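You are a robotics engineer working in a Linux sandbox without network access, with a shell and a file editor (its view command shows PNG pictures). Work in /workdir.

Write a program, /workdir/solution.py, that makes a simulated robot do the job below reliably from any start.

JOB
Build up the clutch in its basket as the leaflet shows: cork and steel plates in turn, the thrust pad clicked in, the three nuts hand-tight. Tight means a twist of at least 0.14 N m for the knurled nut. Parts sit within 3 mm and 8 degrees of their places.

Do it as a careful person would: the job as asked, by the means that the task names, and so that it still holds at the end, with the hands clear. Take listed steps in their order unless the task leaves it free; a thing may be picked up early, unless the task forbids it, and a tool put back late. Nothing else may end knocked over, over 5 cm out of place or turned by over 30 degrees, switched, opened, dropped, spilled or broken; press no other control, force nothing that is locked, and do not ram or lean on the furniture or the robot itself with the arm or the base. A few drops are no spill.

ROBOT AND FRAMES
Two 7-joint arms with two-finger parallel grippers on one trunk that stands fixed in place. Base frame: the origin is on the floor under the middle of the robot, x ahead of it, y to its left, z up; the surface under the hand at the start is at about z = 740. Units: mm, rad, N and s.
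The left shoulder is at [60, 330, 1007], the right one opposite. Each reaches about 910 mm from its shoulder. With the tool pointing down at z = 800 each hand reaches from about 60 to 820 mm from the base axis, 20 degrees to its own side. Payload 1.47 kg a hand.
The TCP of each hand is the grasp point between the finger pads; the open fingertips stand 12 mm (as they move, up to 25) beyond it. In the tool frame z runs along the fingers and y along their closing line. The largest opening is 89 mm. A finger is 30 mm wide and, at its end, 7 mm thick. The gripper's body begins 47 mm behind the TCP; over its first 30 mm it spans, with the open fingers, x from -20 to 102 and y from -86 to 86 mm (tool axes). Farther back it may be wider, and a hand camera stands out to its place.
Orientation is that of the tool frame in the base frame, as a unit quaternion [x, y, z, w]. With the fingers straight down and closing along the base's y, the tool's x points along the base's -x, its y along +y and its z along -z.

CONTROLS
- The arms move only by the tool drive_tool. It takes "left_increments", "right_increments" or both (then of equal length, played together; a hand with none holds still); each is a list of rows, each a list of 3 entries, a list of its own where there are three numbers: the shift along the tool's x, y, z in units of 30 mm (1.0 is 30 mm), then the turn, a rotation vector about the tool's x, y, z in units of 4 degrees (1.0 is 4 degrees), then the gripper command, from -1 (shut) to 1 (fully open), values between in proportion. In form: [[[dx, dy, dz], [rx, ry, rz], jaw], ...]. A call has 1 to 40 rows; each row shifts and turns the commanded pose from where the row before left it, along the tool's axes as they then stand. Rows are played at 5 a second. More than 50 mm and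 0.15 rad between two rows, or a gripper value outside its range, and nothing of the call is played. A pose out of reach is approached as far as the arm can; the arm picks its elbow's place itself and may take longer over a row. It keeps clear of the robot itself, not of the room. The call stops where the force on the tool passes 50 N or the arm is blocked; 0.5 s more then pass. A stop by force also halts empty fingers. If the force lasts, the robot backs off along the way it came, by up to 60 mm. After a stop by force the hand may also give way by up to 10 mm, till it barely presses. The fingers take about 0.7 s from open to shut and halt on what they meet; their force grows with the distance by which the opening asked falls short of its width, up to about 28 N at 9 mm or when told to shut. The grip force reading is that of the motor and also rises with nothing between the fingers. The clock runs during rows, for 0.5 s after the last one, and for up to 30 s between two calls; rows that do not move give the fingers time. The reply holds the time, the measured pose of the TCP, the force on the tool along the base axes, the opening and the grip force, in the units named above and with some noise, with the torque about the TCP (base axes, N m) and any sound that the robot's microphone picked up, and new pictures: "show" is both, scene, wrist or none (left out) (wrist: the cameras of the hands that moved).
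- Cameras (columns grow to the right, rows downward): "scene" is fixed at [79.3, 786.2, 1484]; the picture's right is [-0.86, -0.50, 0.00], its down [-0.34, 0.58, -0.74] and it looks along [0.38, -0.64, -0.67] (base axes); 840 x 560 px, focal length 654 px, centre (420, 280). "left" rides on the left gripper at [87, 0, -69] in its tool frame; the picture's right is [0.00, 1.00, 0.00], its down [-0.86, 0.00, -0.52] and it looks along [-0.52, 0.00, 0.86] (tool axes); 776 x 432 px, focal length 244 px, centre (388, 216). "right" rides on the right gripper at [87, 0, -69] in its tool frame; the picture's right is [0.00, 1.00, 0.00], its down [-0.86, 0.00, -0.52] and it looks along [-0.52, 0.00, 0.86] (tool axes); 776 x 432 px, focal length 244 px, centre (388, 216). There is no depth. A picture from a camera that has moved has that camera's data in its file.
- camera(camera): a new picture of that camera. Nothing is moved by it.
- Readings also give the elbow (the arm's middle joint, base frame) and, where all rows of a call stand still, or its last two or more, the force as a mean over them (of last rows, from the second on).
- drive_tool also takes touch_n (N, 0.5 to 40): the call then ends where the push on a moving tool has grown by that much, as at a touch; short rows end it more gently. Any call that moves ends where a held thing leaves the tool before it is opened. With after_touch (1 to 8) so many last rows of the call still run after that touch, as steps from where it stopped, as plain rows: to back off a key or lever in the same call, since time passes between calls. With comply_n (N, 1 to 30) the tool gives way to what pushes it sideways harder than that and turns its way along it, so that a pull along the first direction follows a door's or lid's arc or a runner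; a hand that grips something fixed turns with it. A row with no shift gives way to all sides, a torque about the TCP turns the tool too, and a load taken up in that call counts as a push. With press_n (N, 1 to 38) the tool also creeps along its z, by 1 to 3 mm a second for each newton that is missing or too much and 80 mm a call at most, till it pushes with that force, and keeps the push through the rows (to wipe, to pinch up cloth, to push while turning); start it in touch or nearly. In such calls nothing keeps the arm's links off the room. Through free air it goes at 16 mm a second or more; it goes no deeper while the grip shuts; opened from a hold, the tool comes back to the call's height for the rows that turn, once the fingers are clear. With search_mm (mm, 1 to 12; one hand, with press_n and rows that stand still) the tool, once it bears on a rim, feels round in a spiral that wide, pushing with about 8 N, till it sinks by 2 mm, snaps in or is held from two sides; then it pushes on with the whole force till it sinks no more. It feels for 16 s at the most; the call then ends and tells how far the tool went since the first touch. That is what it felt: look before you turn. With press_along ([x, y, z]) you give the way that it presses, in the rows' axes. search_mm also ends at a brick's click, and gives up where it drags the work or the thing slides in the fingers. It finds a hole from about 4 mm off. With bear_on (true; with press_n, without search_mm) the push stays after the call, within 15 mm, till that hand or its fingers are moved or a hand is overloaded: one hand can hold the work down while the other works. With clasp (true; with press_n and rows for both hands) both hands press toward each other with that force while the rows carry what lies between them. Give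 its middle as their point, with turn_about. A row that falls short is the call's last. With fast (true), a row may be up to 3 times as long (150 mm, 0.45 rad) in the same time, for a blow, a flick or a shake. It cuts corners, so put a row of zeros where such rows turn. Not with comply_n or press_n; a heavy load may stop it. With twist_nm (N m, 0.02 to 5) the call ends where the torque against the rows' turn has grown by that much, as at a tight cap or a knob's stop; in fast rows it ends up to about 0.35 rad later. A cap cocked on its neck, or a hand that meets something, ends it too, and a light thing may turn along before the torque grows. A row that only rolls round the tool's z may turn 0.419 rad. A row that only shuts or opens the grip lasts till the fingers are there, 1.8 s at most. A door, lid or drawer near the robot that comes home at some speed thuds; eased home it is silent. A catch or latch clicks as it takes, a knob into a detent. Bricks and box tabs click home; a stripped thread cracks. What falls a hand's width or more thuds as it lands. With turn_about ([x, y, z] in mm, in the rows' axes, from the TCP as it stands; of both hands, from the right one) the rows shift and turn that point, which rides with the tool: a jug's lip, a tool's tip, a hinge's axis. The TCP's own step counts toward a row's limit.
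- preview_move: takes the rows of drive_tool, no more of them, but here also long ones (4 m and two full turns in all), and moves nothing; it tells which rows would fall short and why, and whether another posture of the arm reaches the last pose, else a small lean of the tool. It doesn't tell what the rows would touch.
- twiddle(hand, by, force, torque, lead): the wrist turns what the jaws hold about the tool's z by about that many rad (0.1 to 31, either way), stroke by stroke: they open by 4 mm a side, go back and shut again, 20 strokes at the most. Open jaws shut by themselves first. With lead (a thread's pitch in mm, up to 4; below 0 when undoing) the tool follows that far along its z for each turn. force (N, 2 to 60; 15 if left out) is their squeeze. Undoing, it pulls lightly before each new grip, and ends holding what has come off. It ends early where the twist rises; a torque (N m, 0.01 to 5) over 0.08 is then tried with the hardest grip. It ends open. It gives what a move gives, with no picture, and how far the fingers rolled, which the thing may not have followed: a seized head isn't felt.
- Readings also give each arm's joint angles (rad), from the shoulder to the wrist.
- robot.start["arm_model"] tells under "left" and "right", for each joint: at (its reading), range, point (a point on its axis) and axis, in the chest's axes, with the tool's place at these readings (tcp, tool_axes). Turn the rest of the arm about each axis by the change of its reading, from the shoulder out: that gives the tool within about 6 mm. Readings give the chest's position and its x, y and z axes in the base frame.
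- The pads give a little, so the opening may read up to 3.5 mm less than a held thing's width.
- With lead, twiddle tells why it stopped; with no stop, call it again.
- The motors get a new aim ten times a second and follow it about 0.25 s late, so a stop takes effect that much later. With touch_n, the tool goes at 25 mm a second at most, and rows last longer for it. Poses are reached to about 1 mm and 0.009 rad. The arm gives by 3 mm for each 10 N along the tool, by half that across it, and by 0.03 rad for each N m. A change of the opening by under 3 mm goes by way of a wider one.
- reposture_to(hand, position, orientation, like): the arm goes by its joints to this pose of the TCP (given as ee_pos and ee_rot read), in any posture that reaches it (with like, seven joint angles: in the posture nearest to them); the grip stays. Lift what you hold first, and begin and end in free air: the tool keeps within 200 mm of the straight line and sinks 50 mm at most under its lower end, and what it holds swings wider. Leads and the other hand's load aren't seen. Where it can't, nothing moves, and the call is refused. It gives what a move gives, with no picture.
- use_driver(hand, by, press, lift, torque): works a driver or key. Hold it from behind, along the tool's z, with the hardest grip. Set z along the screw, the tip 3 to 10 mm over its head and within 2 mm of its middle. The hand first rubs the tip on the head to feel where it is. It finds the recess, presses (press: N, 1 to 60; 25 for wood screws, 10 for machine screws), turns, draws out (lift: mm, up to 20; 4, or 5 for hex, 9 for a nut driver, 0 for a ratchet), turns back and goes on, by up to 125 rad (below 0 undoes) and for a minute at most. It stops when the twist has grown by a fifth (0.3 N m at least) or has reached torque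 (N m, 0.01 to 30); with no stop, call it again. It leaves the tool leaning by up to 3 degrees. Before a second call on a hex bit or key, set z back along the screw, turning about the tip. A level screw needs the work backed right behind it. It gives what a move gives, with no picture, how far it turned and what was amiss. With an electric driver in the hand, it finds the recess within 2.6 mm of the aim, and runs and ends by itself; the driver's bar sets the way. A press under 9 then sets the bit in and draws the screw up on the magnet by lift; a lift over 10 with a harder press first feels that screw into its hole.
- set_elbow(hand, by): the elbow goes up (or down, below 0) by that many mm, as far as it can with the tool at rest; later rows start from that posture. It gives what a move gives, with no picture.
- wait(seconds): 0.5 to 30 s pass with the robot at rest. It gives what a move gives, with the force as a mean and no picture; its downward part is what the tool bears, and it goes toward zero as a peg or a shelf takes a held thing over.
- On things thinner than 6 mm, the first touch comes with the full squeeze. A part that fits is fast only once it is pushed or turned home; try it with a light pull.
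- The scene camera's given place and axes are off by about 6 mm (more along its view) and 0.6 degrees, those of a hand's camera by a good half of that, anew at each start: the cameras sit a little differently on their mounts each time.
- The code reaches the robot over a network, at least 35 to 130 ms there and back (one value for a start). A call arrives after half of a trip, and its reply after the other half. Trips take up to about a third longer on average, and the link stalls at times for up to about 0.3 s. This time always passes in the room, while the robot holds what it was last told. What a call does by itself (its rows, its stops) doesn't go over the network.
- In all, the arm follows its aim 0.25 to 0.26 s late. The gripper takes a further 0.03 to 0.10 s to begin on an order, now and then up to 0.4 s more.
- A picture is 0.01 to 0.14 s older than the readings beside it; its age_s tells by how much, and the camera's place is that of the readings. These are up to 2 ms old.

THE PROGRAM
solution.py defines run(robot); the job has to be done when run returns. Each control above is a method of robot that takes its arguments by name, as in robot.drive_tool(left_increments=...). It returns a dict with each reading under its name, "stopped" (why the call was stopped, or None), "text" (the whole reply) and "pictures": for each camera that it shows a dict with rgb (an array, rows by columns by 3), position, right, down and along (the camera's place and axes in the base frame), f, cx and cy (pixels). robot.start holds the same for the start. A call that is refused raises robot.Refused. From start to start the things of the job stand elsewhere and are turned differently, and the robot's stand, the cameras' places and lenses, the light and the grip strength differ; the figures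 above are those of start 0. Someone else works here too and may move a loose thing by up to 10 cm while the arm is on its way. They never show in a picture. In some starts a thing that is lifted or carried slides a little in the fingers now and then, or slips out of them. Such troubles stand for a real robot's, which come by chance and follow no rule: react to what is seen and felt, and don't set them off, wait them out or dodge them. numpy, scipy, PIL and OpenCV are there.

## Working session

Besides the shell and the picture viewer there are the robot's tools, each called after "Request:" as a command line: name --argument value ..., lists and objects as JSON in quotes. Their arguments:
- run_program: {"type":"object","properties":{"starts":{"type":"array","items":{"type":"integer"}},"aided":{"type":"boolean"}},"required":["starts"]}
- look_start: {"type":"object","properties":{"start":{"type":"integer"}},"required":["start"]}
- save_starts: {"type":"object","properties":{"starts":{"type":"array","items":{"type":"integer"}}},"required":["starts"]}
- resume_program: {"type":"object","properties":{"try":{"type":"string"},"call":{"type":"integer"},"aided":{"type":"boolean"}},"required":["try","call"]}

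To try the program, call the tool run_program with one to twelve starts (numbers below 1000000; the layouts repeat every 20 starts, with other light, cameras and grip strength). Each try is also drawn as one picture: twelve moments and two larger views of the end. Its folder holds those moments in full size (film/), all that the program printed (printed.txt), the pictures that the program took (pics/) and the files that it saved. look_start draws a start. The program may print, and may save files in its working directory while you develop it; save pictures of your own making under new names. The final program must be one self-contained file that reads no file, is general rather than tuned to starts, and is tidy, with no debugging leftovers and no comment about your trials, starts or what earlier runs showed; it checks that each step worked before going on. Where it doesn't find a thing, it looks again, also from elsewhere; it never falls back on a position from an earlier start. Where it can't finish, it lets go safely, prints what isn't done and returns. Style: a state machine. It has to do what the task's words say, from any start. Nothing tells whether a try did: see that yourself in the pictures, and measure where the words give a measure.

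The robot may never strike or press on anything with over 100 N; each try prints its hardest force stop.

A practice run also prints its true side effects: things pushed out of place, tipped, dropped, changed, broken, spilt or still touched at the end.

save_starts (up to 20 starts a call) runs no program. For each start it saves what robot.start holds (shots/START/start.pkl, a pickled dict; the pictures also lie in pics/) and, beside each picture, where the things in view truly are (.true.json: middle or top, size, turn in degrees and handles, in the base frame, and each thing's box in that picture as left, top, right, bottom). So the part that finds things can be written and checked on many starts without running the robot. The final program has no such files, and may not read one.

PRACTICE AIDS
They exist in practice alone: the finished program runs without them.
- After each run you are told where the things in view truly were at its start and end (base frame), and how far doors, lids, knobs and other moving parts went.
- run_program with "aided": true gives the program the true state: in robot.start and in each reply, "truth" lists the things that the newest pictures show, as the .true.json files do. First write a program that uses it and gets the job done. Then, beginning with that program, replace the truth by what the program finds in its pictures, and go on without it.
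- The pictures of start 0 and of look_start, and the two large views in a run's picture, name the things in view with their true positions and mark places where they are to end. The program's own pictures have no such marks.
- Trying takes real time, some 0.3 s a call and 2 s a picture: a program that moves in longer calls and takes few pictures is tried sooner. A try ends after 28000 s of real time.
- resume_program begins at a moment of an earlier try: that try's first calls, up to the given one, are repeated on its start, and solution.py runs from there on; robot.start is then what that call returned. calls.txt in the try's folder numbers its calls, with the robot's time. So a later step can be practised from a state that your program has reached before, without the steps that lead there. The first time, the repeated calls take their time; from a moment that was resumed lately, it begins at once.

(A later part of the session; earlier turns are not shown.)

View /workdir/v/a.png

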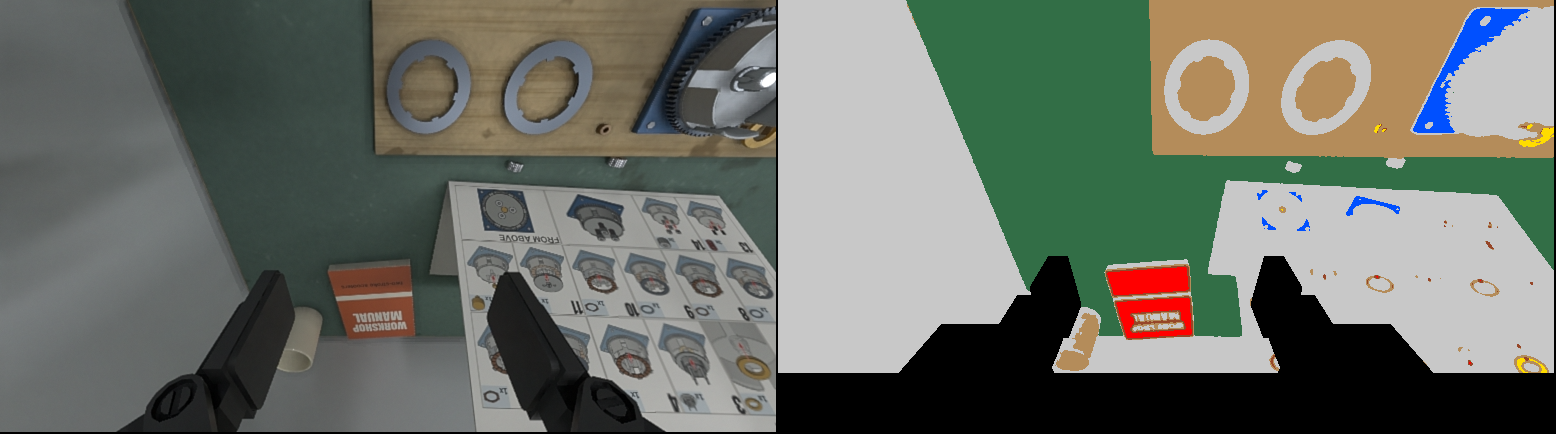

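```bash
cd /workdir/dev; ls; wc -l src/*.py; cat src/a_base.py; cat src/e_room.py
```

```text
c1.py
cal0.npy
cal1.py
d.py
dbg.py
dm.sh
dv.py
e.py
ed.py
lg.sh
lint.py
m1.py
m2.py
m3.py
mk.sh
mont.py
mounts.pkl
q.py
s1.py
s2.py
s3.py
show.py
src
src_old
src_v1
src_v2
src_v3
t.py
t2.py
t3.py
t4.py
t5.py
w1.py
w2.py
w3.py
w4.py
x1.py
x2.py
x3.py
x4.py
x5.py
x6.py
xb.py
xc.py
xlib.py
xvis.py
  264 src/a_base.py
   89 src/b_view.py
   66 src/c_spot.py
  158 src/d_fit.py
  176 src/d_models.py
  241 src/e_room.py
  120 src/f_grips.py
  588 src/g_job.py
 1702 total
"""Builds up the clutch in its basket as the leaflet shows.

The hand cameras find and measure every part. The left arm assembles; the right arm
brings over what the left cannot reach. Lengths are in mm, angles in degrees.
"""
import itertools
import math
import re
from collections import namedtuple
from functools import cached_property

import cv2
import numpy as np
from scipy.ndimage import minimum_filter1d
from scipy.optimize import least_squares
from scipy.spatial.transform import Rotation

# ---------------------------------------------------------------- geometry

UP = np.array([0.0, 0.0, 1.0])
TOOL_DOWN = np.diag([-1.0, 1.0, -1.0])
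CAMERA_IN_TOOL = np.array([86.65, 0.0, -69.2])
CAMERA_PITCH = 31.13
FULL_OPEN = 89.0


def turn(vector):
    """Rotation matrix of a rotation vector given in degrees."""
    return cv2.Rodrigues(np.radians(np.asarray(vector, float)))[0]


def turn_of(matrix):
    """Rotation vector, in degrees, of a rotation matrix."""
    return np.degrees(Rotation.from_matrix(matrix).as_rotvec())


def spin(angle):
    return turn([0, 0, angle])


def tool_down(yaw, lean=0.0):
    """Tool axes with the camera on the side yaw + 180; lean swings the fingertips toward yaw."""
    return spin(yaw) @ turn([0, -lean, 0]) @ TOOL_DOWN


def heading(angle):
    return np.array([math.cos(math.radians(angle)), math.sin(math.radians(angle)), 0.0])


def bearing(vector):
    return math.degrees(math.atan2(vector[1], vector[0]))


def wrap(angle, period=360.0):
    return (angle + period / 2) % period - period / 2


def at_height(point, z):
    return np.array([point[0], point[1], z], float)


def apart(a, b):
    """Distance on the level."""
    return math.hypot(a[0] - b[0], a[1] - b[1])


def unit(vector):
    return vector / np.linalg.norm(vector, axis=-1, keepdims=True)


def tip_length(width):
    """How far the fingertips stand beyond the TCP at this opening."""
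    return math.sqrt(55 ** 2 - (width / 2 - 9) ** 2) - 29.1


class Trouble(Exception):
    """A step did not work as it should."""


# ---------------------------------------------------------------- arms


class Chain:
    """Kinematics of one arm, in postures that keep the elbow close to the body."""

    def __init__(self, start, side):
        model = start["arm_model"][side]
        chest, axes = np.array(start["chest position"]), np.array(start["chest axes"])
        self.readings = np.array(model["at"])
        self.limits = np.array(model["range"])
        self.points = np.array(model["point"]) @ axes + chest
        self.axes = unit(np.array(model["axis"]) @ axes)
        self.tcp = np.array(model["tcp"]) @ axes + chest
        self.tool = (np.array(model["tool_axes"]) @ axes).T
        self.shoulder = self.points[0]
        self.beside_wall = side == "right"

    def forward(self, joints):
        rot, shift, points, axes = np.eye(3), np.zeros(3), [], []
        for point, axis, angle in zip(self.points, self.axes, joints - self.readings):
            points.append(rot @ point + shift)
            axes.append(rot @ axis)
            rot = rot @ cv2.Rodrigues(axis * angle)[0]
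            shift = points[-1] - rot @ point
        return rot @ self.tcp + shift, rot @ self.tool, np.array(points), np.array(axes)

    def rightmost(self, joints):
        """The least y of the elbow's and the wrist's housings."""
        _, _, points, axes = self.forward(joints)
        return min(points[3, 1] - 90 * abs(axes[3, 1]) - 40, points[4, 1] - 110)

    def solve(self, pos, rot, wrist=(0.0, 1.1)):
        """Joint angles for a pose, or None where it is out of easy reach."""
        out = pos - 250 * rot[:, 2] - self.shoulder
        swing, twist, moving = math.radians(bearing(out)), 0.0, [0, 1, 3, 4, 5, 6]
        if self.beside_wall and swing > 0:  # an elbow that leans back must not swing out
            twist, moving = swing * np.clip((570 - math.hypot(*out[:2])) / 170, 0, 1), [1, 2, 3, 4, 5, 6]
        joints = np.array([swing - twist, 0.3 * (twist == 0), twist, 1.5, *wrist, 0.0])
        _, first, _, axes = self.forward(joints)
        joints[6] = np.radians(turn_of(rot @ first.T)) @ axes[6]
        for _ in range(30):
            now, now_rot, points, axes = self.forward(joints)
            miss = np.r_[pos - now, 300 * np.radians(turn_of(rot @ now_rot.T))]
            if np.linalg.norm(miss) < 0.1:
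                joints[[4, 6]] = wrap(joints[[4, 6]], 2 * math.pi)
                inside = (joints > self.limits[:, 0] + 0.1) & (joints < self.limits[:, 1] - 0.1)
                unfolded = 0.75 < joints[3] < 2.98 and apart(points[6], self.shoulder) > 225
                return joints if inside.all() and unfolded else None
            slope = np.vstack([np.cross(axes, now - points).T, 300 * axes.T])[:, moving]
            step = np.linalg.solve(slope.T @ slope + 100 * np.eye(6), slope.T @ miss)
            joints[moving] += step * min(1.0, 0.5 / np.abs(step).max())
        return None

    def reach(self, pos, rot):
        """Like solve, but also tries the wrist bent sideways for a tool that leans far."""
        for wrist in [(0.0, 1.1)] + [(1.2, 1.5), (-1.2, 1.5)] * int(rot[2, 2] > -0.8):
            joints = self.solve(pos, rot, wrist)
            if joints is not None:
                return joints
        return None


class Arm:
    """One arm: its latest readings, the pose it was told to hold, and its camera's calibration."""

    def __init__(self, robot, side):
        self.robot, self.side, self.sign = robot, side, 1 if side == "left" else -1
        self.chain = Chain(robot.start, side)
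        self.bias, self.offsets = np.zeros(3), np.c_[0.1 * np.eye(4), np.zeros(4)]
        self.snapped = False
        self.read(robot.start)
        self.aim, self.aim_rot, self.opening = self.pos, self.rot, self.width
        self.mount, self.cast = np.zeros(6), np.zeros(2)
        self.load = np.zeros((0, 3))

    def shape(self):
        """Points on the hand and on what it holds, in the tool frame."""
        return np.vstack([hand_shape(self.width), self.load])

    def read(self, reply):
        self.pos = np.array(reply[self.side + "_ee_pos"]) + self.bias
        self.rot = Rotation.from_quat(reply[self.side + "_ee_rot"]).as_matrix()
        self.force = np.array(reply[self.side + "_wrist_force"], float)
        self.width = reply[self.side + "_gripper_width"]
        self.joints = np.array(reply[self.side + "_joint angles"], float)
        self.stopped = reply["stopped"]
        for sound in re.findall(r"\b(snap|pop)\b", "".join(re.findall("heard:.*", reply["text"]))):
            self.snapped = sound == "snap"

    def row(self, shift=(0, 0, 0), roll=(0, 0, 0)):
        jaw = float(np.clip(2 * self.opening / FULL_OPEN - 1, -1, 1))
        return [[float(v) / 30 for v in shift], [float(v) / 4 for v in roll], jaw]

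    def play(self, rows, **options):
        self.read(self.robot.drive_tool(**{self.side + "_increments": rows}, **options))

    def move(self, pos, rot=None, step=30.0, **options):
        """Goes along a straight line; tells whether it got to the end."""
        pos, rot = np.array(pos, float), self.aim_rot if rot is None else rot
        way, roll = pos - self.aim, turn_of(self.aim_rot.T @ rot)
        count = max(1, math.ceil(np.linalg.norm(way) / step), math.ceil(np.linalg.norm(roll) / 7))
        rows = [self.row((self.aim_rot @ turn(roll * i / count)).T @ way / count, roll / count)
                for i in range(count)]
        for first in range(0, count, 40):
            self.play(rows[first:first + 40], **options)
            if self.stopped:
                break
        if self.stopped and "row's line" in self.stopped:
            self.aim = self.aim + unit(way) * ((self.pos - self.aim) @ unit(way))
        elif self.stopped:
            self.aim, self.aim_rot = self.pos, self.rot
        else:
            self.aim, self.aim_rot = pos, rot
        return not self.stopped

    def feel(self, pos, force=3.0):
        """Goes slowly down to a place until something is touched; tells how high over it that was."""
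        return 0.0 if self.move(pos, step=5, touch_n=force) else self.pos[2] - pos[2]

    def press(self, force, rows, **options):
        """Plays rows while pushing down."""
        self.play(rows, press_n=force, press_along=(self.aim_rot.T @ -UP).tolist(), **options)
        self.rest()

    def roll(self, wrist, pace=23.0, **options):
        """Rolls the tool till the last joint reads so much; tells whether it got there."""
        angle = np.clip(math.degrees(self.joints[6] - wrist), -40 * pace, 40 * pace)
        count = max(1, math.ceil(abs(angle) / pace))
        self.play([self.row(roll=(0, 0, angle / count))] * count, **options)
        if self.stopped:
            self.rest()
            return False
        self.aim_rot = self.aim_rot @ spin(angle)
        return True

    def rest(self):
        """Tells the hand to hold the pose that it has."""
        if not self.reposture(self.pos - self.bias, self.rot, self.joints):
            self.aim, self.aim_rot = self.pos, self.rot

    def wiggle(self, force, pivot, angle, shift):
        """Pushes down while rocking about an upright axis through the pivot and circling a little."""
        share = np.linspace(0, 1, 41)
        phases, size = 2 * math.pi * share * (2 if angle < 15 else 1), shift * np.sin(math.pi * share)
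        path = np.c_[size * np.cos(6 * math.pi * share), size * np.sin(6 * math.pi * share), 0 * size]
        steps = zip(np.diff(path, axis=0) @ self.aim_rot, np.outer(np.diff(angle * np.sin(phases)), self.aim_rot[2]))
        about = self.aim_rot.T @ (at_height(pivot, self.aim[2]) - self.aim)
        self.press(force, [self.row(*step) for step in steps], turn_about=about.tolist())

    def settle(self, pos, rot=None, within=0.5, tries=4):
        """Goes to a pose and trims away what the readings show to be left over."""
        self.move(pos, rot)
        for _ in range(tries):
            miss = self.pos - pos
            if self.stopped or (np.linalg.norm(miss[:2]) < within and abs(miss[2]) < 2 * within):
                break
            self.aim = self.aim + miss * (0.9 if np.linalg.norm(miss) > 1.5 else 0.65)
            self.move(pos)

    def reposture(self, pos, rot, joints):
        """Swings to a pose by the joints; tells whether the robot took the order."""
        try:
            self.read(self.robot.reposture_to(
                hand=self.side, position=[float(v) for v in pos],
                orientation=Rotation.from_matrix(rot).as_quat().tolist(), like=joints.tolist()))
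        except self.robot.Refused:
            return False
        self.aim, self.aim_rot = (self.pos, self.rot) if self.stopped else (np.array(pos, float), rot)
        return True

    def set_opening(self, opening, rows=1):
        self.opening = opening
        self.play([self.row()] * rows)

    def look(self):
        """A new view. Comparing its place with the readings tells their offset, and the camera's along its axis."""
        view = View(self.robot.camera(camera=self.side)["pictures"][self.side], self)
        reading, slope = self.pos - self.bias, np.c_[np.eye(3), view.given_axes[:, 2]]
        self.offsets += slope.T @ np.c_[slope, view.tool_pos - reading]
        *bias, ahead = np.linalg.solve(self.offsets[:, :4], self.offsets[:, 4])
        self.bias, self.pos = np.array(bias), reading + bias
        view.tool_pos = view.tool_pos - ahead * view.given_axes[:, 2]
        return view


# ---------------------------------------------------------------- keeping clear

BOARD_HEIGHT = 12.0
Post = namedtuple("Post", "centre radius top")
Failure = namedtuple("Failure", "kind pos weight")


def block(xs, ys, zs, gap=10.0):
    """Points that fill a box."""
    lines = [np.linspace(a, b, math.ceil(abs(b - a) / gap) + 1) for a, b in (xs, ys, zs)]
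    return np.stack(np.meshgrid(*lines), -1).reshape(-1, 3)


def finger_shape(opening):
    """Points on one finger and its linkage, in the tool frame."""
    half, tip = opening / 2, tip_length(opening)
    return [block((-15, 15), (half, half + 6.5), (tip - 17, tip), 4.3),
            block((-10, 10), (half, half + 13), (tip - 33, tip - 17), 7),
            block((-15, 15), (half, half + 28), (tip - 55, tip - 33), 15),
            block((-15, 15), (half, half + 42), (-60, -47), 15)]


def both_sides(points):
    return np.vstack([points, points * [1, -1, 1]])


BODY = np.vstack([block((-20, 20), (-50, 50), (-77, -47), 20),
                  block((62, 104), (-24, 24), (-95, -47), 16),
                  block((-42, 42), (-55, 55), (-260, -77), 45)])


def hand_shape(opening):
    return np.vstack([both_sides(np.vstack(finger_shape(opening))), BODY])


def gap_to(posts, points):
    """The least room between points and upright cylinders."""
    return min((np.maximum(np.hypot(*(points[:, :2] - centre[:2]).T) - radius, points[:, 2] - top).min()
                for centre, radius, top in posts), default=math.inf)


def opened(mask, size):
    """A mask without the pieces that are narrower than size."""
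    return cv2.morphologyEx(mask.astype(np.uint8), cv2.MORPH_OPEN, np.ones((size, size), np.uint8))


class Part:
    """A part, the place where it was last seen and, for a nut that has been tried, the way its top faces."""

    def __init__(self, kind, pos, score=1.0):
        self.kind, self.pos, self.score, self.top = kind, pos, score, None

    @property
    def sided(self):
        return self.kind is PAD or self.top is not None

    def post(self):
        if self.kind in SMALL:
            return Post(self.pos, 12, self.pos[2] + 22)
        return Post(self.pos, self.kind.outer + 5, self.pos[2] + self.kind.height + 2)


class Room:
    """What the arms must keep clear of: table, board, parts, the leaflet behind and the wall on the right."""

    def __init__(self, wall):
        self.table, self.wall = 740.0, wall
        self.board, self.board_size = Pose(np.zeros(3), np.eye(3)), np.zeros(2)
        self.ys, self.backs = [0.0], [2000.0]
        self.parts, self.fixed, self.failures = [], [], []

    @property
    def board_top(self):
        return self.table + BOARD_HEIGHT

    def find_wall(self, views):
        """The wall stands where the mat ends on the right."""
        grid = level_grid((200, -800), (800, 0), self.table, 4)
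        colours = np.array([view.colours_at(grid) for view in views])
        mat = opened((colours == MAT).any(0) & ~(colours == METAL).any(0), 5)
        self.wall = min(self.wall, np.percentile(np.where(mat, grid[..., 1], 0).min(1), 20))

    def chart(self, views):
        """Finds the board's outline and the line behind it where the free mat ends."""
        grid = level_grid((120, -600), (1000, 740), self.board_top, 2)
        colours = np.array([view.colours_at(grid) for view in views])
        wood = opened((colours == WOOD).any(0) & ~(colours == MAT).any(0), 7)
        count, labels, stats, _ = cv2.connectedComponentsWithStats(wood)
        if count < 2 or stats[1:, 4].max() < 10000:
            raise Trouble("the board is not in sight")
        outline = grid[labels == 1 + np.argmax(stats[1:, 4])][:, :2].astype(np.float32)
        centre, _, angle = cv2.minAreaRect(outline)
        self.board = Pose(at_height(centre, self.board_top), spin(wrap(angle, 90)))
        self.board_size = np.abs((outline - centre) @ self.board.rot[:2, :2]).max(0)
        grid[..., 2] = self.table
        colours = np.array([view.colours_at(grid) for view in views])
        behind = (grid - self.board.pos) @ self.board.rot[:, 0] > self.board_size[0] + 6
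        taken = opened(behind & (colours != HIDDEN).any(0) & ~(colours == MAT).any(0), 19)
        self.ys = grid[0, :, 1]
        self.backs = minimum_filter1d(np.where(taken, grid[..., 0], 2000.0).min(0), 9)

    def off_board(self, points):
        """How far points lie outside the board's outline; below 0 within it."""
        return (np.abs((points - self.board.pos) @ self.board.rot)[..., :2] - self.board_size).max(-1)

    def ground(self, points, margin=0.0):
        return np.where(self.off_board(points) < margin, self.board_top, self.table)

    def back(self, points):
        return np.interp(points[..., 1], self.ys, self.backs)

    def off_leaflet(self, points):
        return (0.87 * (self.back(points) - points[:, 0]) + 0.47 * (points[:, 2] - self.table)).min()

    def failures_at(self, part):
        """The times that a part of this kind could not be taken from this place."""
        return [other for other in self.failures if other.kind is part.kind and apart(other.pos, part.pos) < 15]

    def doubt(self, part):
        return sum(failure.weight for failure in self.failures_at(part))

    def note_failure(self, part, absent=False):
        self.failures.append(Failure(part.kind, part.pos, 0.2 if absent else 0.05))

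    def posts(self, but=None):
        return self.fixed + [part.post() for part in self.parts if part is not but]

    def clearance(self, points):
        """The least room between these points and anything known, low fixtures on the board included."""
        return min(points[:, 2].min() - self.board_top - 12, points[:, 1].min() - self.wall - 10,
                   self.off_leaflet(points), gap_to(self.posts(), points))

    def route(self, arm, pos, rot):
        """The lowest clear way to a pose: a rise, a swing by the joints and a descent."""
        shape = arm.shape()
        if arm.chain.reach(pos, rot) is None:
            return None
        for level in self.table + np.array([0, 90, 120, 150, 180, 220, 260]):
            start, end = at_height(arm.aim, max(arm.aim[2], level)), at_height(pos, max(pos[2], level))
            first = arm.joints if start[2] == arm.aim[2] else arm.chain.solve(start, arm.aim_rot, arm.joints[4:6])
            last = arm.chain.reach(end, rot)
            if first is None or last is None:
                continue
            path, limit = np.linspace(first, last, 25), min(self.wall + 8, arm.chain.rightmost(first) - 3)
            if (all(self.clearance(shape @ r.T + p) >= 8 for p, r, _, _ in map(arm.chain.forward, path))
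                    and min(map(arm.chain.rightmost, path)) > limit):
                return start, end, last
        return None

    def travel(self, arm, pos, rot):
        """Takes the hand to a pose; tells whether there was a way."""
        route = self.route(arm, pos, rot)
        if route is None:
            return False
        start, end, joints = route
        if start[2] > arm.aim[2] and not arm.move(start):
            raise Trouble("the %s arm was stopped while rising" % arm.side)
        if not arm.reposture(end, rot, joints):
            return False
        if arm.stopped or (end[2] > pos[2] and not arm.move(pos)):
            raise Trouble("the %s arm was stopped on its way" % arm.side)
        return True

    def park(self, arm):
        for x in (280, 330, 420):
            pos = np.array([x, max(400 * arm.sign, self.wall + 175), 1000.0])
            rot = tool_down(bearing(pos - arm.chain.shoulder) + 20 * arm.sign)
            if apart(arm.aim, pos) < 1 or self.travel(arm, pos, rot):
                return
        raise Trouble("the %s arm cannot get out of the way" % arm.side)

    def sight(self, arm, target, side, distance, slant=0.36, tip=0):
        """A view of the target, or None; side is the hand's turn from the arm's direction."""
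        azimuth = bearing(target - arm.chain.shoulder)
        choices = itertools.product((0, 15, -15, 30, -30), (0, 20, -20, 40, -40), (0, 25, 50, 80))
        for lean, shift, further in sorted(choices, key=lambda c: 3 * abs(c[0]) + abs(c[1]) + c[2]):
            rot = turn(heading(azimuth - 90) * lean) @ tool_down(azimuth + arm.sign * side + shift, tip)
            pos = target - rot @ (CAMERA_IN_TOOL + (distance + further) * np.array([-slant, 0, 1]))
            if self.clearance(arm.shape() @ rot.T + pos) >= 10 and self.travel(arm, pos, rot):
                return arm.look()
        return None

    def circle(self, arm, target, distance, slant=0.36, sides=(60, 180, 300)):
        """Views of the target from several sides, beginning with the side that the wrist is nearest to."""
        now = arm.sign * (bearing(-arm.rot[:, 0]) - bearing(arm.pos - arm.chain.shoulder)) % 360
        views = [self.sight(arm, target, side, distance, slant) for side in (sides if now < 180 else sides[::-1])]
        return [view for view in views if view]


# ---------------------------------------------------------------- looking over the table


def sweep(room, arm, ys, stops):
    """Views from above along several lines across the board."""
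    views, rear = [], room.board.pos[0] + room.board_size[0] - 10
    for count, y in enumerate(ys):
        for x in np.linspace(270, rear, stops)[::(-1) ** count]:
            way = np.array([x, y, 0]) - at_height(arm.chain.shoulder, 0)
            pos = at_height(arm.chain.shoulder + unit(way) * np.clip(np.linalg.norm(way), 235, 670), room.table + 185)
            if room.travel(arm, pos, tool_down(arm.sign * max(0, arm.sign * bearing(way) + 14))):
                views.append(arm.look())
    arm.cast = colour_cast(views) if views else arm.cast
    return views


def find_parts(room, views, wanted, least):
    """The likeliest places of the wanted kinds, of which none lies on another or on the leaflet."""
    found = [Part(kind, point - UP * kind.height / 2, score)
             for kind in KINDS if kind in wanted for score, point in gather(views, kind, room.table)
             if score > least and point[0] < room.back(point) + 12]
    parts = []
    for part in sorted(found, key=lambda part: (part.kind in SMALL, room.doubt(part) - part.score)):
        more = sum(other.kind is part.kind for other in parts) < wanted.count(part.kind)
        if more and not any(overlap(part, other) for other in parts):
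            parts.append(part)
    return parts


def overlap(part, other):
    distance = apart(part.pos, other.pos)
    if part.kind in SMALL and other.kind not in SMALL:
        return other.kind.inner - 14 < distance < other.kind.outer + 6
    return distance < 0.8 * min(part.kind.outer, other.kind.outer) + 3


def calibrate(room, arm, plate):
    """Finds how the hand's camera really sits, from many views of one steel plate."""
    views = [room.sight(arm, plate.pos, *stand) for stand in (
        (30, 140, 0.36, 0), (30, 150, 0.36, 28), (90, 230, 0.36, 0), (120, 150, 0.7, -28), (150, 130, 0.7, 0),
        (180, 160, 0.36, -28), (210, 230, 0.5, 0), (270, 140, 0.1, 0), (270, 150, 0.36, 28))]
    views, model = [view for view in views if view], MODELS[STEEL_PLATE]
    if len(views) < 6:
        return False
    pose, _ = fit(views, model.outline, Pose(plate.pos, np.eye(3)), (14, 8), images=outline_images(views, STEEL_PLATE))
    pose, _ = fit(views, model.outline, pose, (10, 6, 3), images=outline_images(views, STEEL_PLATE), calibrate=True)
    pose = find_turn(views, model.edges, pose, model.period)
    pose, share = fit(views, model.edges, pose, (2.5, 1.5, 1.5), tipping=True, calibrate=True)
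    if share < 0.7 or np.abs(arm.mount).max() > 14:
        arm.mount = np.zeros(6)
    return arm.mount.any()
```

```bash
cd /workdir/dev; cat src/g_job.py
```

```text
# ---------------------------------------------------------------- the clutch

STEPS = [WASHER, HUB] + [CORK_PLATE, STEEL_PLATE] * 3 + [CORK_PLATE, PRESSURE_PLATE, PAD] + [SPRING] * 3 + [NUT] * 3
# heights over the board: of each step's seat, of the tight spots on the way there, and of the approach
SEATS = [33.6, 37.4, 40.4, 43.2, 45, 47.8, 49.6, 52.4, 54.2, 57, 67.5] + [65] * 3 + [91] * 3
GATES = {WASHER: (50,), HUB: (67, 58), PRESSURE_PLATE: (98, 85), PAD: (79.5,), SPRING: (98,), NUT: (98,)}
HOVER = 112.0
OVER_RIM = 65.2
NUT_HOME = 84.1
TIGHT = 0.17  # N m
STROKE = 2.7  # rad, to either side of the wrist's middle
STUD_ENDS = repeat(3, arc(2.85, 57.6, 13, centre=(STUD_RING, 0), gap=0.5), post(STUD_RING, 3, 52, 57), first=60)


class Clutch:
    """The assembly so far: how many steps are done, and how the basket and the hub stand."""

    def __init__(self):
        self.done = 0
        self.basket = self.hub = None

    @property
    def next_kind(self):
        return STEPS[self.done]

    def count(self, kind):
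        return STEPS[:self.done].count(kind)

    def centre(self, height):
        return self.basket.pos + UP * height

    def stud(self, index):
        return self.hub.point(heading(60 + 120 * index) * STUD_RING)

    def posts(self):
        """The assembly as the hands pass it by."""
        return [Post(self.basket.pos, 60, self.centre(66)[2])] + [
            Post(self.basket.pos, 31, self.centre(97)[2])] * (self.done > 0)

    def inner_posts(self):
        """What stands in the fingers' way within the assembly, the place of the next part left out."""
        posts = []
        for index in range(3 * self.count(HUB)):
            if self.next_kind not in (SPRING, NUT) or index != self.count(self.next_kind):
                posts.append(Post(self.stud(index), 9.5 if index < self.count(NUT) else 4, self.centre(96)[2]))
                posts += [Post(self.stud(index), 7, self.centre(85)[2])] * (index < self.count(SPRING))
        return posts + [Post(self.basket.pos, 8.4, self.centre(82.5)[2])] * self.count(PAD)

    def seat(self, step):
        """The pose in which a step's part fits."""
        kind, place = STEPS[step], self.centre(SEATS[step])
        if kind in (SPRING, NUT):
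            place = at_height(self.stud(STEPS[:step].count(kind)), place[2])
        return Pose(place, (self.hub if kind in (STEEL_PLATE, PRESSURE_PLATE) else self.basket).rot)

    def seats(self):
        """All poses in which the next part fits."""
        kind, seat = self.next_kind, self.seat(self.done)
        period = 10 if kind in SMALL + (WASHER,) else MODELS[kind].period
        return [Pose(seat.pos, spin(seat.yaw + angle)) for angle in range(0, 360, period)]

    def shows(self, views, step):
        """Tells whether the colour of a step's part shows on its seat."""
        points = face_points(STEPS[step], self.seat(step))
        return np.any([view.colours_at(points) == STEPS[step].colour for view in views], axis=0).mean() > 0.4

    def has_next(self, views):
        """Tells whether the next part is in; a metal part is known by hiding the coloured one beneath."""
        if self.next_kind.colour != METAL:
            return self.shows(views, self.done)
        return not self.shows(views, self.done - (3 if self.next_kind is NUT else 1))

    def is_down(self, views):
        """Tells whether a washer lies down on the floor, and a nut on its spring."""
        seat = self.seat(self.done)
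        if self.next_kind is WASHER:
            washer, _ = fit(views, MODELS[WASHER].edges, seat, (6, 3, 2, 1.5), tipping=True)
            return washer.pos[2] < seat.pos[2] + 1.5 or washer.tilt < 3.5
        if self.next_kind is NUT:
            nut = scan(views, NUT_FACE, seat, [(0, 0, z) for z in np.arange(-9, 5, 0.5)])
            return fit(views, NUT_FACE, nut, (2, 1.5))[0].pos[2] < self.centre(NUT_HOME + 2)[2]
        return True

    def follow(self, views, done):
        """Measures the basket and the hub anew; tells whether they were found near where they were."""
        shifted = scan(views, MODELS[BASKET].outline, self.basket, itertools.product(range(-8, 9), repeat=2))
        starts = (self.basket, scan(views, RIM, shifted, spins(-9, 9.1)))
        basket, share = max((fit(views, RIM, start, (2, 1.5)) for start in starts), key=lambda pair: pair[1])
        if share < 0.45:
            return False
        self.basket = Pose(at_height(basket.pos, self.basket.pos[2]), basket.rot)
        if HUB not in STEPS[:done]:
            return True
        edges = STUD_ENDS if PRESSURE_PLATE in STEPS[:done] else np.vstack([DRUM, STUDS])
        guess = Pose(self.centre(SEATS[1]), (self.hub or self.basket).rot)
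        hub, share = fit(views, edges, scan(views, edges, guess, spins(-12, 12.1, 1)), (2, 1.5))
        if share < 0.3 or np.linalg.norm(hub.pos - guess.pos) > 3:
            return False
        self.hub = hub
        return True


# ---------------------------------------------------------------- the job

PATIENCE = 8  # troubles borne within one step
DETOURS = 14  # times that a part may be put down within one step


class Job:
    """A state machine: each state is a method that returns the next state."""

    def __init__(self, robot):
        self.robot = robot
        self.left, self.right = Arm(robot, "left"), Arm(robot, "right")
        self.room, self.clutch = Room(self.right.chain.rightmost(self.right.joints) - 20), Clutch()
        self.arm = self.left
        self.part = self.pose = self.held = self.grip = self.goal = self.seat_index = None
        self.views, self.stands, self.blocked = [], [], []
        self.troubles = self.detours = 0

    def run(self):
        state = self.overview
        while state:
            try:
                state = state()
            except (Trouble, self.robot.Refused) as trouble:
                print("Trouble:", trouble)
                self.troubles += 1
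                state = (self.recover if self.troubles <= PATIENCE
                         else self.give_up if self.troubles <= PATIENCE + 3 else None)
        missing = [kind.name for kind in STEPS[self.clutch.done:]]
        print("Not fitted: " + ", ".join(missing) if missing else "The clutch is built up.")

    def use(self, arm):
        """Gives the table to one arm."""
        if arm is not self.arm:
            self.room.park(self.arm)
        self.arm = arm

    def arm_for(self, pos, other=False):
        """The arm that reaches a place best, or the other one if that is asked for and reaches it too."""
        left, right = (apart(pos, arm.chain.shoulder) for arm in (self.left, self.right))
        is_left = (left < 680 and pos[1] > -165) or left < right
        return self.left if is_left != (other and max(left, right) < 740) else self.right

    # ------------------------------------------------------------ getting to know the table

    def overview(self):
        view = self.right.look()
        self.right.cast = colour_cast([view])
        self.room.find_wall([view])
        self.room.travel(self.right, self.right.aim, self.right.aim_rot)
        self.room.park(self.right)
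        place = np.array([380.0 + 20 * self.troubles, 100.0, 1050.0])
        if not self.room.travel(self.left, place, tool_down(0)):
            raise Trouble("the left hand cannot get over the table")
        view = self.left.look()
        self.left.cast = colour_cast([view])
        self.room.chart([view])
        return self.survey

    def survey(self):
        room, clutch, self.views = self.room, self.clutch, []
        shift, stops = (0, 0, -60, 60)[self.troubles % 4], 3 + (self.troubles > 1)
        for arm, lines in ((self.left, (0, 200, 380)), (self.right, (-190, -390))):
            self.use(arm)
            arm.set_opening(FULL_OPEN)
            self.views += sweep(room, arm, room.board.pos[1] + shift + np.array(lines), stops)
        room.chart(self.views)
        for view, (centre, radius, top) in itertools.product(self.views, room.fixed):
            view.paint(view.colours, centre + np.vstack([arc(radius, z, 0)[:, :3] for z in (20, top - centre[2])]),
                       HIDDEN)
        wanted = [BASKET] * (clutch.basket is None) + STEPS[clutch.done:]
        known, room.parts = room.parts, find_parts(room, self.views, wanted, 0.4 if self.troubles < 2 else 0.25)
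        for part, old in itertools.product(room.parts, known):
            if part.kind is old.kind and apart(part.pos, old.pos) < 30:
                part.top = old.top
        return self.calibrate if clutch.basket is None else self.choose

    def calibrate(self):
        plates = [part for part in self.room.parts if part.kind is STEEL_PLATE]
        plates.sort(key=lambda part: max(apart(part.pos, arm.chain.shoulder) for arm in (self.left, self.right)))
        for arm in (self.right, self.left):
            if not arm.mount.any():
                self.use(arm)
                if not any(calibrate(self.room, arm, plate) for plate in plates):
                    raise Trouble("the %s camera could not be calibrated" % arm.side)
        for view in self.views:
            view.remount(view.arm.mount)
        self.room.chart(self.views)
        return self.find_basket

    def find_basket(self):
        part = next((part for part in self.room.parts if part.kind is BASKET), None)
        if part is None:
            raise Trouble("the basket is not in sight")
        self.use(self.left)
        part.pos = at_height(part.pos, self.room.board_top)
        views = self.room.circle(self.left, part.pos + UP * 55, 145)
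        basket, share = measure_large(views, BASKET, part.pos) if len(views) > 1 else (None, 0)
        if share < 0.5:
            self.room.note_failure(part, absent=True)
            raise Trouble("the basket could not be measured")
        if key_contrast(views, basket) < 0:
            basket = basket.moved((0, 0, 0, 60))
        self.room.parts.remove(part)
        self.room.table = basket.pos[2] - BOARD_HEIGHT
        self.clutch.basket, self.troubles = basket, 0
        self.room.fixed = self.clutch.posts()
        return self.choose

    # ------------------------------------------------------------ taking a part

    def choose(self):
        if self.clutch.done == len(STEPS):
            return self.withdraw
        parts = [part for part in self.room.parts if part.kind is self.clutch.next_kind]
        if not parts:
            raise Trouble("no %s is in sight" % self.clutch.next_kind.name)
        self.part = min(parts, key=lambda part: (self.room.doubt(part) + 0.12 * (part.score < 0.85),
                                                 apart(part.pos, self.left.chain.shoulder)))
        return self.examine

    def fail_part(self, why, absent=False):
        self.room.note_failure(self.part, absent)
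        raise Trouble("the %s %s" % (self.part.kind.name, why))

    def examine(self):
        part, kind, tries = self.part, self.part.kind, len(self.room.failures_at(self.part))
        self.use(self.arm_for(part.pos, other=tries % 3 == 2))
        self.arm.set_opening(FULL_OPEN)
        middle, self.pose, self.blocked = part.pos + UP * kind.height / 2, None, []
        stand = (135, 0.7) if kind in SMALL else (145, 0.36)
        self.views = self.room.circle(self.arm, middle, *stand, sides=(30, 120, 240, 330) if tries else (60, 180, 300))
        if len(self.views) > 1 and kind in SMALL:
            self.pose = measure_small(self.views, kind, middle, np.array([self.room.table, self.room.board_top]))
        elif len(self.views) > 1:
            pose, share = measure_large(self.views, kind, part.pos)
            drop = pose.pos[2] - self.room.ground(pose.pos)
            self.pose = pose.moved((0, 0, -drop * (abs(drop) < 2.5))) if share > 0.45 else None
        if self.pose is None:
            self.fail_part("is not where it was seen", absent=True)
        if part.sided and kind is NUT and self.pose.axis @ part.top < 0:
            self.pose = self.pose.reversed(kind.height)
        part.pos, part.score = self.pose.point(UP * kind.height / 2) - UP * kind.height / 2, 1.0
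        return self.approach

    def approach(self):
        arm, kind = self.arm, self.part.kind
        for grip in find_grips(self.room, self.views, self.part, self.pose):
            if any(np.linalg.norm(turn_of(rot.T @ grip.rot)) < 25 for rot in self.blocked):
                continue
            if arm.chain.reach(grip.pos, grip.rot) is None:
                continue
            if any(self.room.travel(arm, grip.pos + UP * rise, grip.rot) for rise in (30, 50, 75, 100)):
                face = face_points(kind, self.pose)
                before = min(doubtful(self.room, [view], face) for view in self.views)
                slack = 0.35 * (1 + len(self.room.failures_at(self.part)))
                if doubtful(self.room, [arm.look()], face) < before - slack:
                    self.fail_part("has been moved")
                self.grip = grip
                return self.grasp
        self.fail_part("offers no grip within reach")

    def grasp(self):
        arm, grip, kind, above = self.arm, self.grip, self.part.kind, self.arm.aim
        arm.set_opening(grip.width + PLAY)
        near = grip.pos + UP * min(above[2] - grip.pos[2], 8 if kind in THIN else 16)
        if arm.feel(near) < 1.5:
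            arm.settle(near, within=1.2)
            arm.feel(grip.pos)
        if arm.pos[2] > grip.pos[2] + 2.3:
            arm.move(above)
            arm.set_opening(FULL_OPEN)
            self.blocked.append(grip.rot)
            if len(self.blocked) > 2:
                self.fail_part("leaves the fingers no room")
            return self.approach
        arm.settle(grip.pos, within=0.7, tries=3)
        if grip.grounded:
            arm.feel(grip.pos - UP * 4, force=2)
        arm.set_opening(0, rows=2)
        held = self.pose.within(arm.pos, arm.rot)
        out = math.copysign(HOLDS[kind].out, held.pos[1])
        self.held = Pose(held.pos + (0, out - held.point(UP * kind.height / 2)[1], 0), held.rot)
        if not (self.holding() and arm.move(grip.pos + UP * 8, step=4) and self.holding()):
            arm.feel(grip.pos)
            self.let_go(above[2])
            self.fail_part("did not stay in the fingers")
        arm.load = outline_points(kind, self.held)
        self.room.parts.remove(self.part)
        level = self.pose.pos[2] if self.pose.tilt < 4 else self.room.ground(self.part.pos)
        self.stands.append(Part(kind, at_height(self.part.pos, level)))
        arm.move(at_height(above, max(above[2], grip.pos[2] + 40)), step=15)
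        self.check_hold()
        return self.carry if grip.ready and arm is self.left else self.set_down

    def holding(self):
        return self.held is not None and -4.5 < self.arm.width - self.grip.width < 2.5

    def check_hold(self):
        if not self.holding():
            raise Trouble("the %s has slipped out of the fingers" % self.part.kind.name)

    def let_go(self, rise):
        arm = self.arm
        arm.set_opening(self.grip.width + 7, rows=3)
        self.held, arm.load = None, np.zeros((0, 3))
        arm.move(arm.aim + UP * 6, step=3)
        arm.move(at_height(arm.aim, max(rise, arm.aim[2])), step=15)

    # ------------------------------------------------------------ putting it where it can be taken well

    def free_spots(self):
        """Places where the held part can lie: the stands that parts were taken from, the handiest first."""
        room, kind, spots = self.room, self.part.kind, []
        for stand in self.stands:
            raised = stand.kind not in SMALL and 5 < stand.pos[2] - room.board_top < 11
            if kind in SMALL and raised and stand.kind is not WASHER:
                spots.append(at_height(stand.pos, room.board_top))
            elif stand.kind is kind or (raised and stand.kind.outer == kind.outer):
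                spots.append(stand.pos)
        spots = [spot for spot in spots if gap_to(room.posts(), spot[None]) > kind.outer + 8]
        return sorted(spots, key=lambda spot: (
            kind in THIN and spot[2] < room.board_top + 5, self.arm_for(spot) is not self.left,
            kind in SMALL and room.off_board(spot) > -40, abs(apart(spot, self.left.chain.shoulder) - 520)))

    def set_down(self):
        arm, room, kind, held = self.arm, self.room, self.part.kind, self.held
        middle = held.point(UP * kind.height / 2)
        if kind in SMALL:
            ways = set_downs(self.part, held, self.grip.width)[::2]
            turns = [(tool_down(yaw, lean), height) for _, lean, height in ways for yaw in range(0, 360, 15)]
        else:
            turns = [(spin(yaw) @ held.rot.T, -(held.rot.T @ held.pos)[2]) for yaw in range(0, 360, 15)]
            turns.sort(key=lambda pair: abs(pair[0][1, 1]))
        spots = self.free_spots()
        for group, (rot, height) in itertools.product((spots[:4], spots[4:]), turns):
            for spot in group:
                pos = at_height(spot - rot @ middle, spot[2] + height)
                points = arm.shape() @ rot.T + pos
                if min(gap_to(room.posts(), points), room.off_leaflet(points)) < 8:
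                    continue
                if arm.chain.reach(pos, rot) is not None and room.travel(arm, pos + UP * 30, rot):
                    self.part.pos, self.goal = spot, pos
                    return self.put
        raise Trouble("there is no place to put the %s down" % kind.name)

    def put(self):
        self.check_hold()
        self.arm.feel(self.goal - UP * 5, force=2)
        if self.part.sided:
            self.part.top = self.arm.rot @ self.held.axis
        self.let_go(self.goal[2] + 45)
        self.room.parts.append(self.part)
        self.detours += 1
        if self.arm_for(self.part.pos) is not self.left:
            self.room.note_failure(self.part)
        return self.choose if self.detours < DETOURS and self.troubles <= PATIENCE else self.withdraw

    # ------------------------------------------------------------ fitting it

    def tool_for(self, seat):
        """The tool's pose that puts the held part on a seat, or as near over it as the fingers can go."""
        rot = seat.rot @ self.held.rot.T
        pos = seat.pos - rot @ self.held.pos
        floor = self.clutch.centre(OVER_RIM if self.part.kind in RINGS else SEATS[0])[2]
        return at_height(pos, max(pos[2], floor - (hand_shape(self.grip.width) @ rot[2]).min())), rot

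    def carry(self):
        arm, clutch, kind, options = self.left, self.clutch, self.part.kind, []
        fingers = hand_shape(self.grip.width + 4)
        for index, seat in enumerate(clutch.seats()):
            pos, rot = self.tool_for(seat)
            joints = arm.chain.reach(pos, rot)
            if joints is not None:
                points = fingers @ rot.T + pos
                gap = min(gap_to(clutch.inner_posts(), points), self.room.off_leaflet(points) - 10, 4)
                options.append((0.3 * abs(joints[6]) - gap, index, pos, rot))
        for _, self.seat_index, pos, rot in sorted(options, key=lambda option: option[0]):
            above = at_height(pos, clutch.centre(HOVER)[2] - (rot @ self.held.pos)[2])
            if self.room.travel(arm, above, rot):
                return self.sight_in
        raise Trouble("the %s cannot be brought over the basket" % kind.name)

    def sight_in(self):
        arm, kind = self.left, self.part.kind
        self.check_hold()
        view = arm.look()
        if kind in SMALL:
            return self.lower
        guess = self.held.beyond(view.tool_pos, view.tool_rot)
        pose, share = measure_held(view, kind, guess)
        if share < 0.45:
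            return self.set_down
        self.held = pose.within(view.tool_pos, view.tool_rot)
        arm.load = outline_points(kind, self.held)
        if pose.tilt > 10:
            return self.set_down
        return self.lower

    def lower(self):
        arm, clutch, kind = self.left, self.clutch, self.part.kind
        self.goal, rot = self.tool_for(clutch.seats()[self.seat_index])
        arm.settle(at_height(self.goal, arm.aim[2]), rot, within=1.5)
        bottom = (rot @ self.held.pos)[2]
        for level in [clutch.centre(gate)[2] - bottom for gate in GATES.get(kind, ())] or [self.goal[2]]:
            if arm.feel(at_height(self.goal, level)) > 1.5:
                break
            arm.settle(at_height(self.goal, level), within=0.8 if kind is CORK_PLATE else 0.5)
        self.check_hold()
        if kind not in RINGS:
            return self.click_in if kind is PAD else self.seat
        if arm.pos[2] > self.goal[2] + 4:
            raise Trouble("the %s does not reach the basket" % kind.name)
        self.let_go(clutch.centre(HOVER + 25)[2])
        return self.tamp

    def seat(self):
        arm, clutch, kind, goal = self.left, self.clutch, self.part.kind, self.goal
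        for way in (lambda: arm.feel(goal - UP * 2.5, force=4),
                    lambda: arm.feel(goal - UP * 2.5, force=6),
                    lambda: arm.press(10, [arm.row()] * 2, search_mm=3),
                    lambda: arm.wiggle(8, clutch.seat(clutch.done).pos, 6, 1)):
            way()
            self.check_hold()
            if arm.pos[2] < goal[2] + 1.5:
                break
        else:
            raise Trouble("the %s stays %.0f mm over its seat" % (kind.name, arm.pos[2] - goal[2]))
        if kind is NUT:
            return self.try_thread
        if kind is HUB:
            clutch.hub = Pose(clutch.centre(SEATS[1]), spin(self.held.beyond(arm.pos, arm.rot).yaw))
        self.let_go(clutch.centre(HOVER + 25)[2])
        return self.inspect if kind is SPRING else self.tamp

    def tamp(self):
        """Presses a plate home with both fingertips, turning it to and fro if it hangs."""
        arm, clutch, kind = self.left, self.clutch, self.clutch.next_kind
        arm.opening = 28 if kind is WASHER else 72
        face = max(HOLDS[kind].flange, kind.height * (kind in THIN))
        goal = clutch.centre(SEATS[clutch.done] + face + tip_length(arm.opening))
        arm.settle(at_height(goal, arm.aim[2]), tool_down(bearing(-arm.aim_rot[:, 0])), within=1.2)
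        arm.feel(goal - UP * 2, force=4)
        for angle in (4, 12, 32, None):
            if arm.pos[2] < goal[2] + 1.5:
                break
            if angle is None:
                raise Trouble("the %s stays %.0f mm over its seat" % (kind.name, arm.pos[2] - goal[2]))
            arm.move(arm.aim + UP * 2)
            arm.settle(at_height(goal, arm.aim[2]), tries=2)
            arm.feel(goal - UP * 2)
            arm.wiggle(5, goal, angle, 1.2)
        arm.move(clutch.centre(HOVER + 25), step=15)
        return self.inspect

    def click_in(self):
        arm = self.left
        arm.snapped = False
        arm.press(25, [arm.row()] * 2, search_mm=3)
        self.check_hold()
        if not arm.snapped and arm.pos[2] > self.goal[2] + 3:
            raise Trouble("the thrust pad does not find its hole")
        self.let_go(self.clutch.centre(HOVER + 25)[2])
        return self.press_pad

    def press_pad(self):
        """Pushes on the pad's head with the fingers shut."""
        arm, clutch = self.left, self.clutch
        goal = clutch.centre(SEATS[clutch.done] + PAD.height + tip_length(0))
        arm.set_opening(0)
        arm.settle(at_height(goal, arm.aim[2]), tool_down(bearing(-arm.aim_rot[:, 0])))
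        arm.feel(goal - UP * 3, force=5)
        if not arm.snapped:
            arm.press(30, [arm.row()] * 15)
        if arm.pos[2] > goal[2] + 2 + arm.snapped:
            raise Trouble("the thrust pad does not click in")
        arm.move(clutch.centre(HOVER + 25), step=15)
        return self.inspect

    def try_thread(self):
        """The thread takes a nut one way up only; the other way it slides on down, and has to be turned over."""
        arm = self.left
        arm.feel(self.goal - UP * 6, force=3)
        self.check_hold()
        if arm.pos[2] > self.goal[2] - 3.5:
            return self.screw_on
        self.held, self.part.top = self.held.reversed(NUT.height), -UP
        self.grip = self.grip._replace(ready=False)
        arm.move(at_height(arm.aim, self.goal[2] + 25), step=5)
        return self.set_down

    def nut_grip(self):
        """Where the hand holds the next nut all the way down its thread."""
        clutch = self.clutch
        return at_height(clutch.seat(clutch.done).pos, clutch.centre(NUT_HOME + 3.5 + tip_length(19))[2])

    def reach_nut(self):
        """Brings the open fingers round a nut that sits loose on its stud."""
        arm, goal = self.left, self.nut_grip()
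        arm.set_opening(27)
        if not any(self.room.travel(arm, goal + UP * 30, tool_down(yaw)) for yaw in (180, 90, 270, 0)):
            raise Trouble("the nut cannot be reached")
        arm.settle(goal + UP * 18)
        if arm.feel(goal) > 2:
            raise Trouble("the fingers do not get round the nut")
        arm.set_opening(0)
        if abs(arm.width - HOLDS[NUT].width) < 3:
            return self.screw_on
        self.rise()
        return self.survey

    def screw_on(self):
        """Runs the nut down stroke by stroke, till its twist has stopped two strokes running."""
        arm, stops = self.left, 0
        self.held, arm.load = None, np.zeros((0, 3))
        for _ in range(13):
            if abs(arm.width - HOLDS[NUT].width) > 3:
                raise Trouble("the nut is not between the fingers")
            arm.move(arm.aim - UP)
            stops = 0 if arm.roll(-STROKE, 6 if stops else 23, twist_nm=TIGHT) else stops + 1
            arm.set_opening(25)
            if stops == 2:
                arm.move(at_height(arm.aim, self.clutch.centre(HOVER + 25)[2]), step=8)
                return self.inspect
            arm.settle(self.nut_grip(), tool_down(bearing(-arm.aim_rot[:, 0])), tries=2)
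            arm.roll(max(arm.joints[6], 0) if stops else STROKE)
            arm.set_opening(0)
        raise Trouble("the nut does not come tight")

    def inspect(self):
        clutch = self.clutch
        self.left.set_opening(FULL_OPEN)
        views = self.room.circle(self.left, clutch.centre(65), 140, sides=(90, 270))
        if len(views) < 2 or not clutch.follow(views, clutch.done + 1):
            raise Trouble("the clutch does not stand as it should")
        if not clutch.has_next(views):
            raise Trouble("the %s is not on its seat" % clutch.next_kind.name)
        if not clutch.is_down(views):
            raise Trouble("the %s is not all the way down" % clutch.next_kind.name)
        clutch.done += 1
        self.troubles = self.detours = 0
        self.room.fixed = clutch.posts()
        return self.choose

    # ------------------------------------------------------------ when something has gone wrong

    def rise(self):
        arm = self.arm
        arm.rest()
        if not self.holding():
            arm.set_opening(max(arm.opening, arm.width + 7))
            self.held, arm.load = None, np.zeros((0, 3))
        arm.move(at_height(arm.aim, max(arm.aim[2], self.room.board_top + HOVER + 30)), step=15)

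    def recover(self):
        self.rise()
        if self.holding():
            return self.carry if self.troubles % 2 and self.grip.ready and self.arm is self.left else self.set_down
        if self.clutch.done == len(STEPS):
            return self.withdraw
        if self.clutch.basket is None:
            return self.survey if self.room.board_size.any() else self.overview
        near = self.arm is self.left and apart(self.left.pos, self.clutch.basket.pos) < 110
        return self.search_clutch if near or self.troubles % 3 == 0 else self.survey

    def search_clutch(self):
        clutch, kind = self.clutch, self.clutch.next_kind
        self.use(self.left)
        self.left.set_opening(FULL_OPEN)
        self.views = self.room.circle(self.left, clutch.centre(65), 140)
        if len(self.views) > 1 and clutch.has_next(self.views):
            return {PAD: self.press_pad, SPRING: self.inspect, NUT: self.reach_nut}.get(kind, self.tamp)
        return self.survey

    def give_up(self):
        self.rise()
        return self.set_down if self.holding() else self.withdraw

    def withdraw(self):
        self.room.park(self.arm)


def run(robot):
    Job(robot).run()
```

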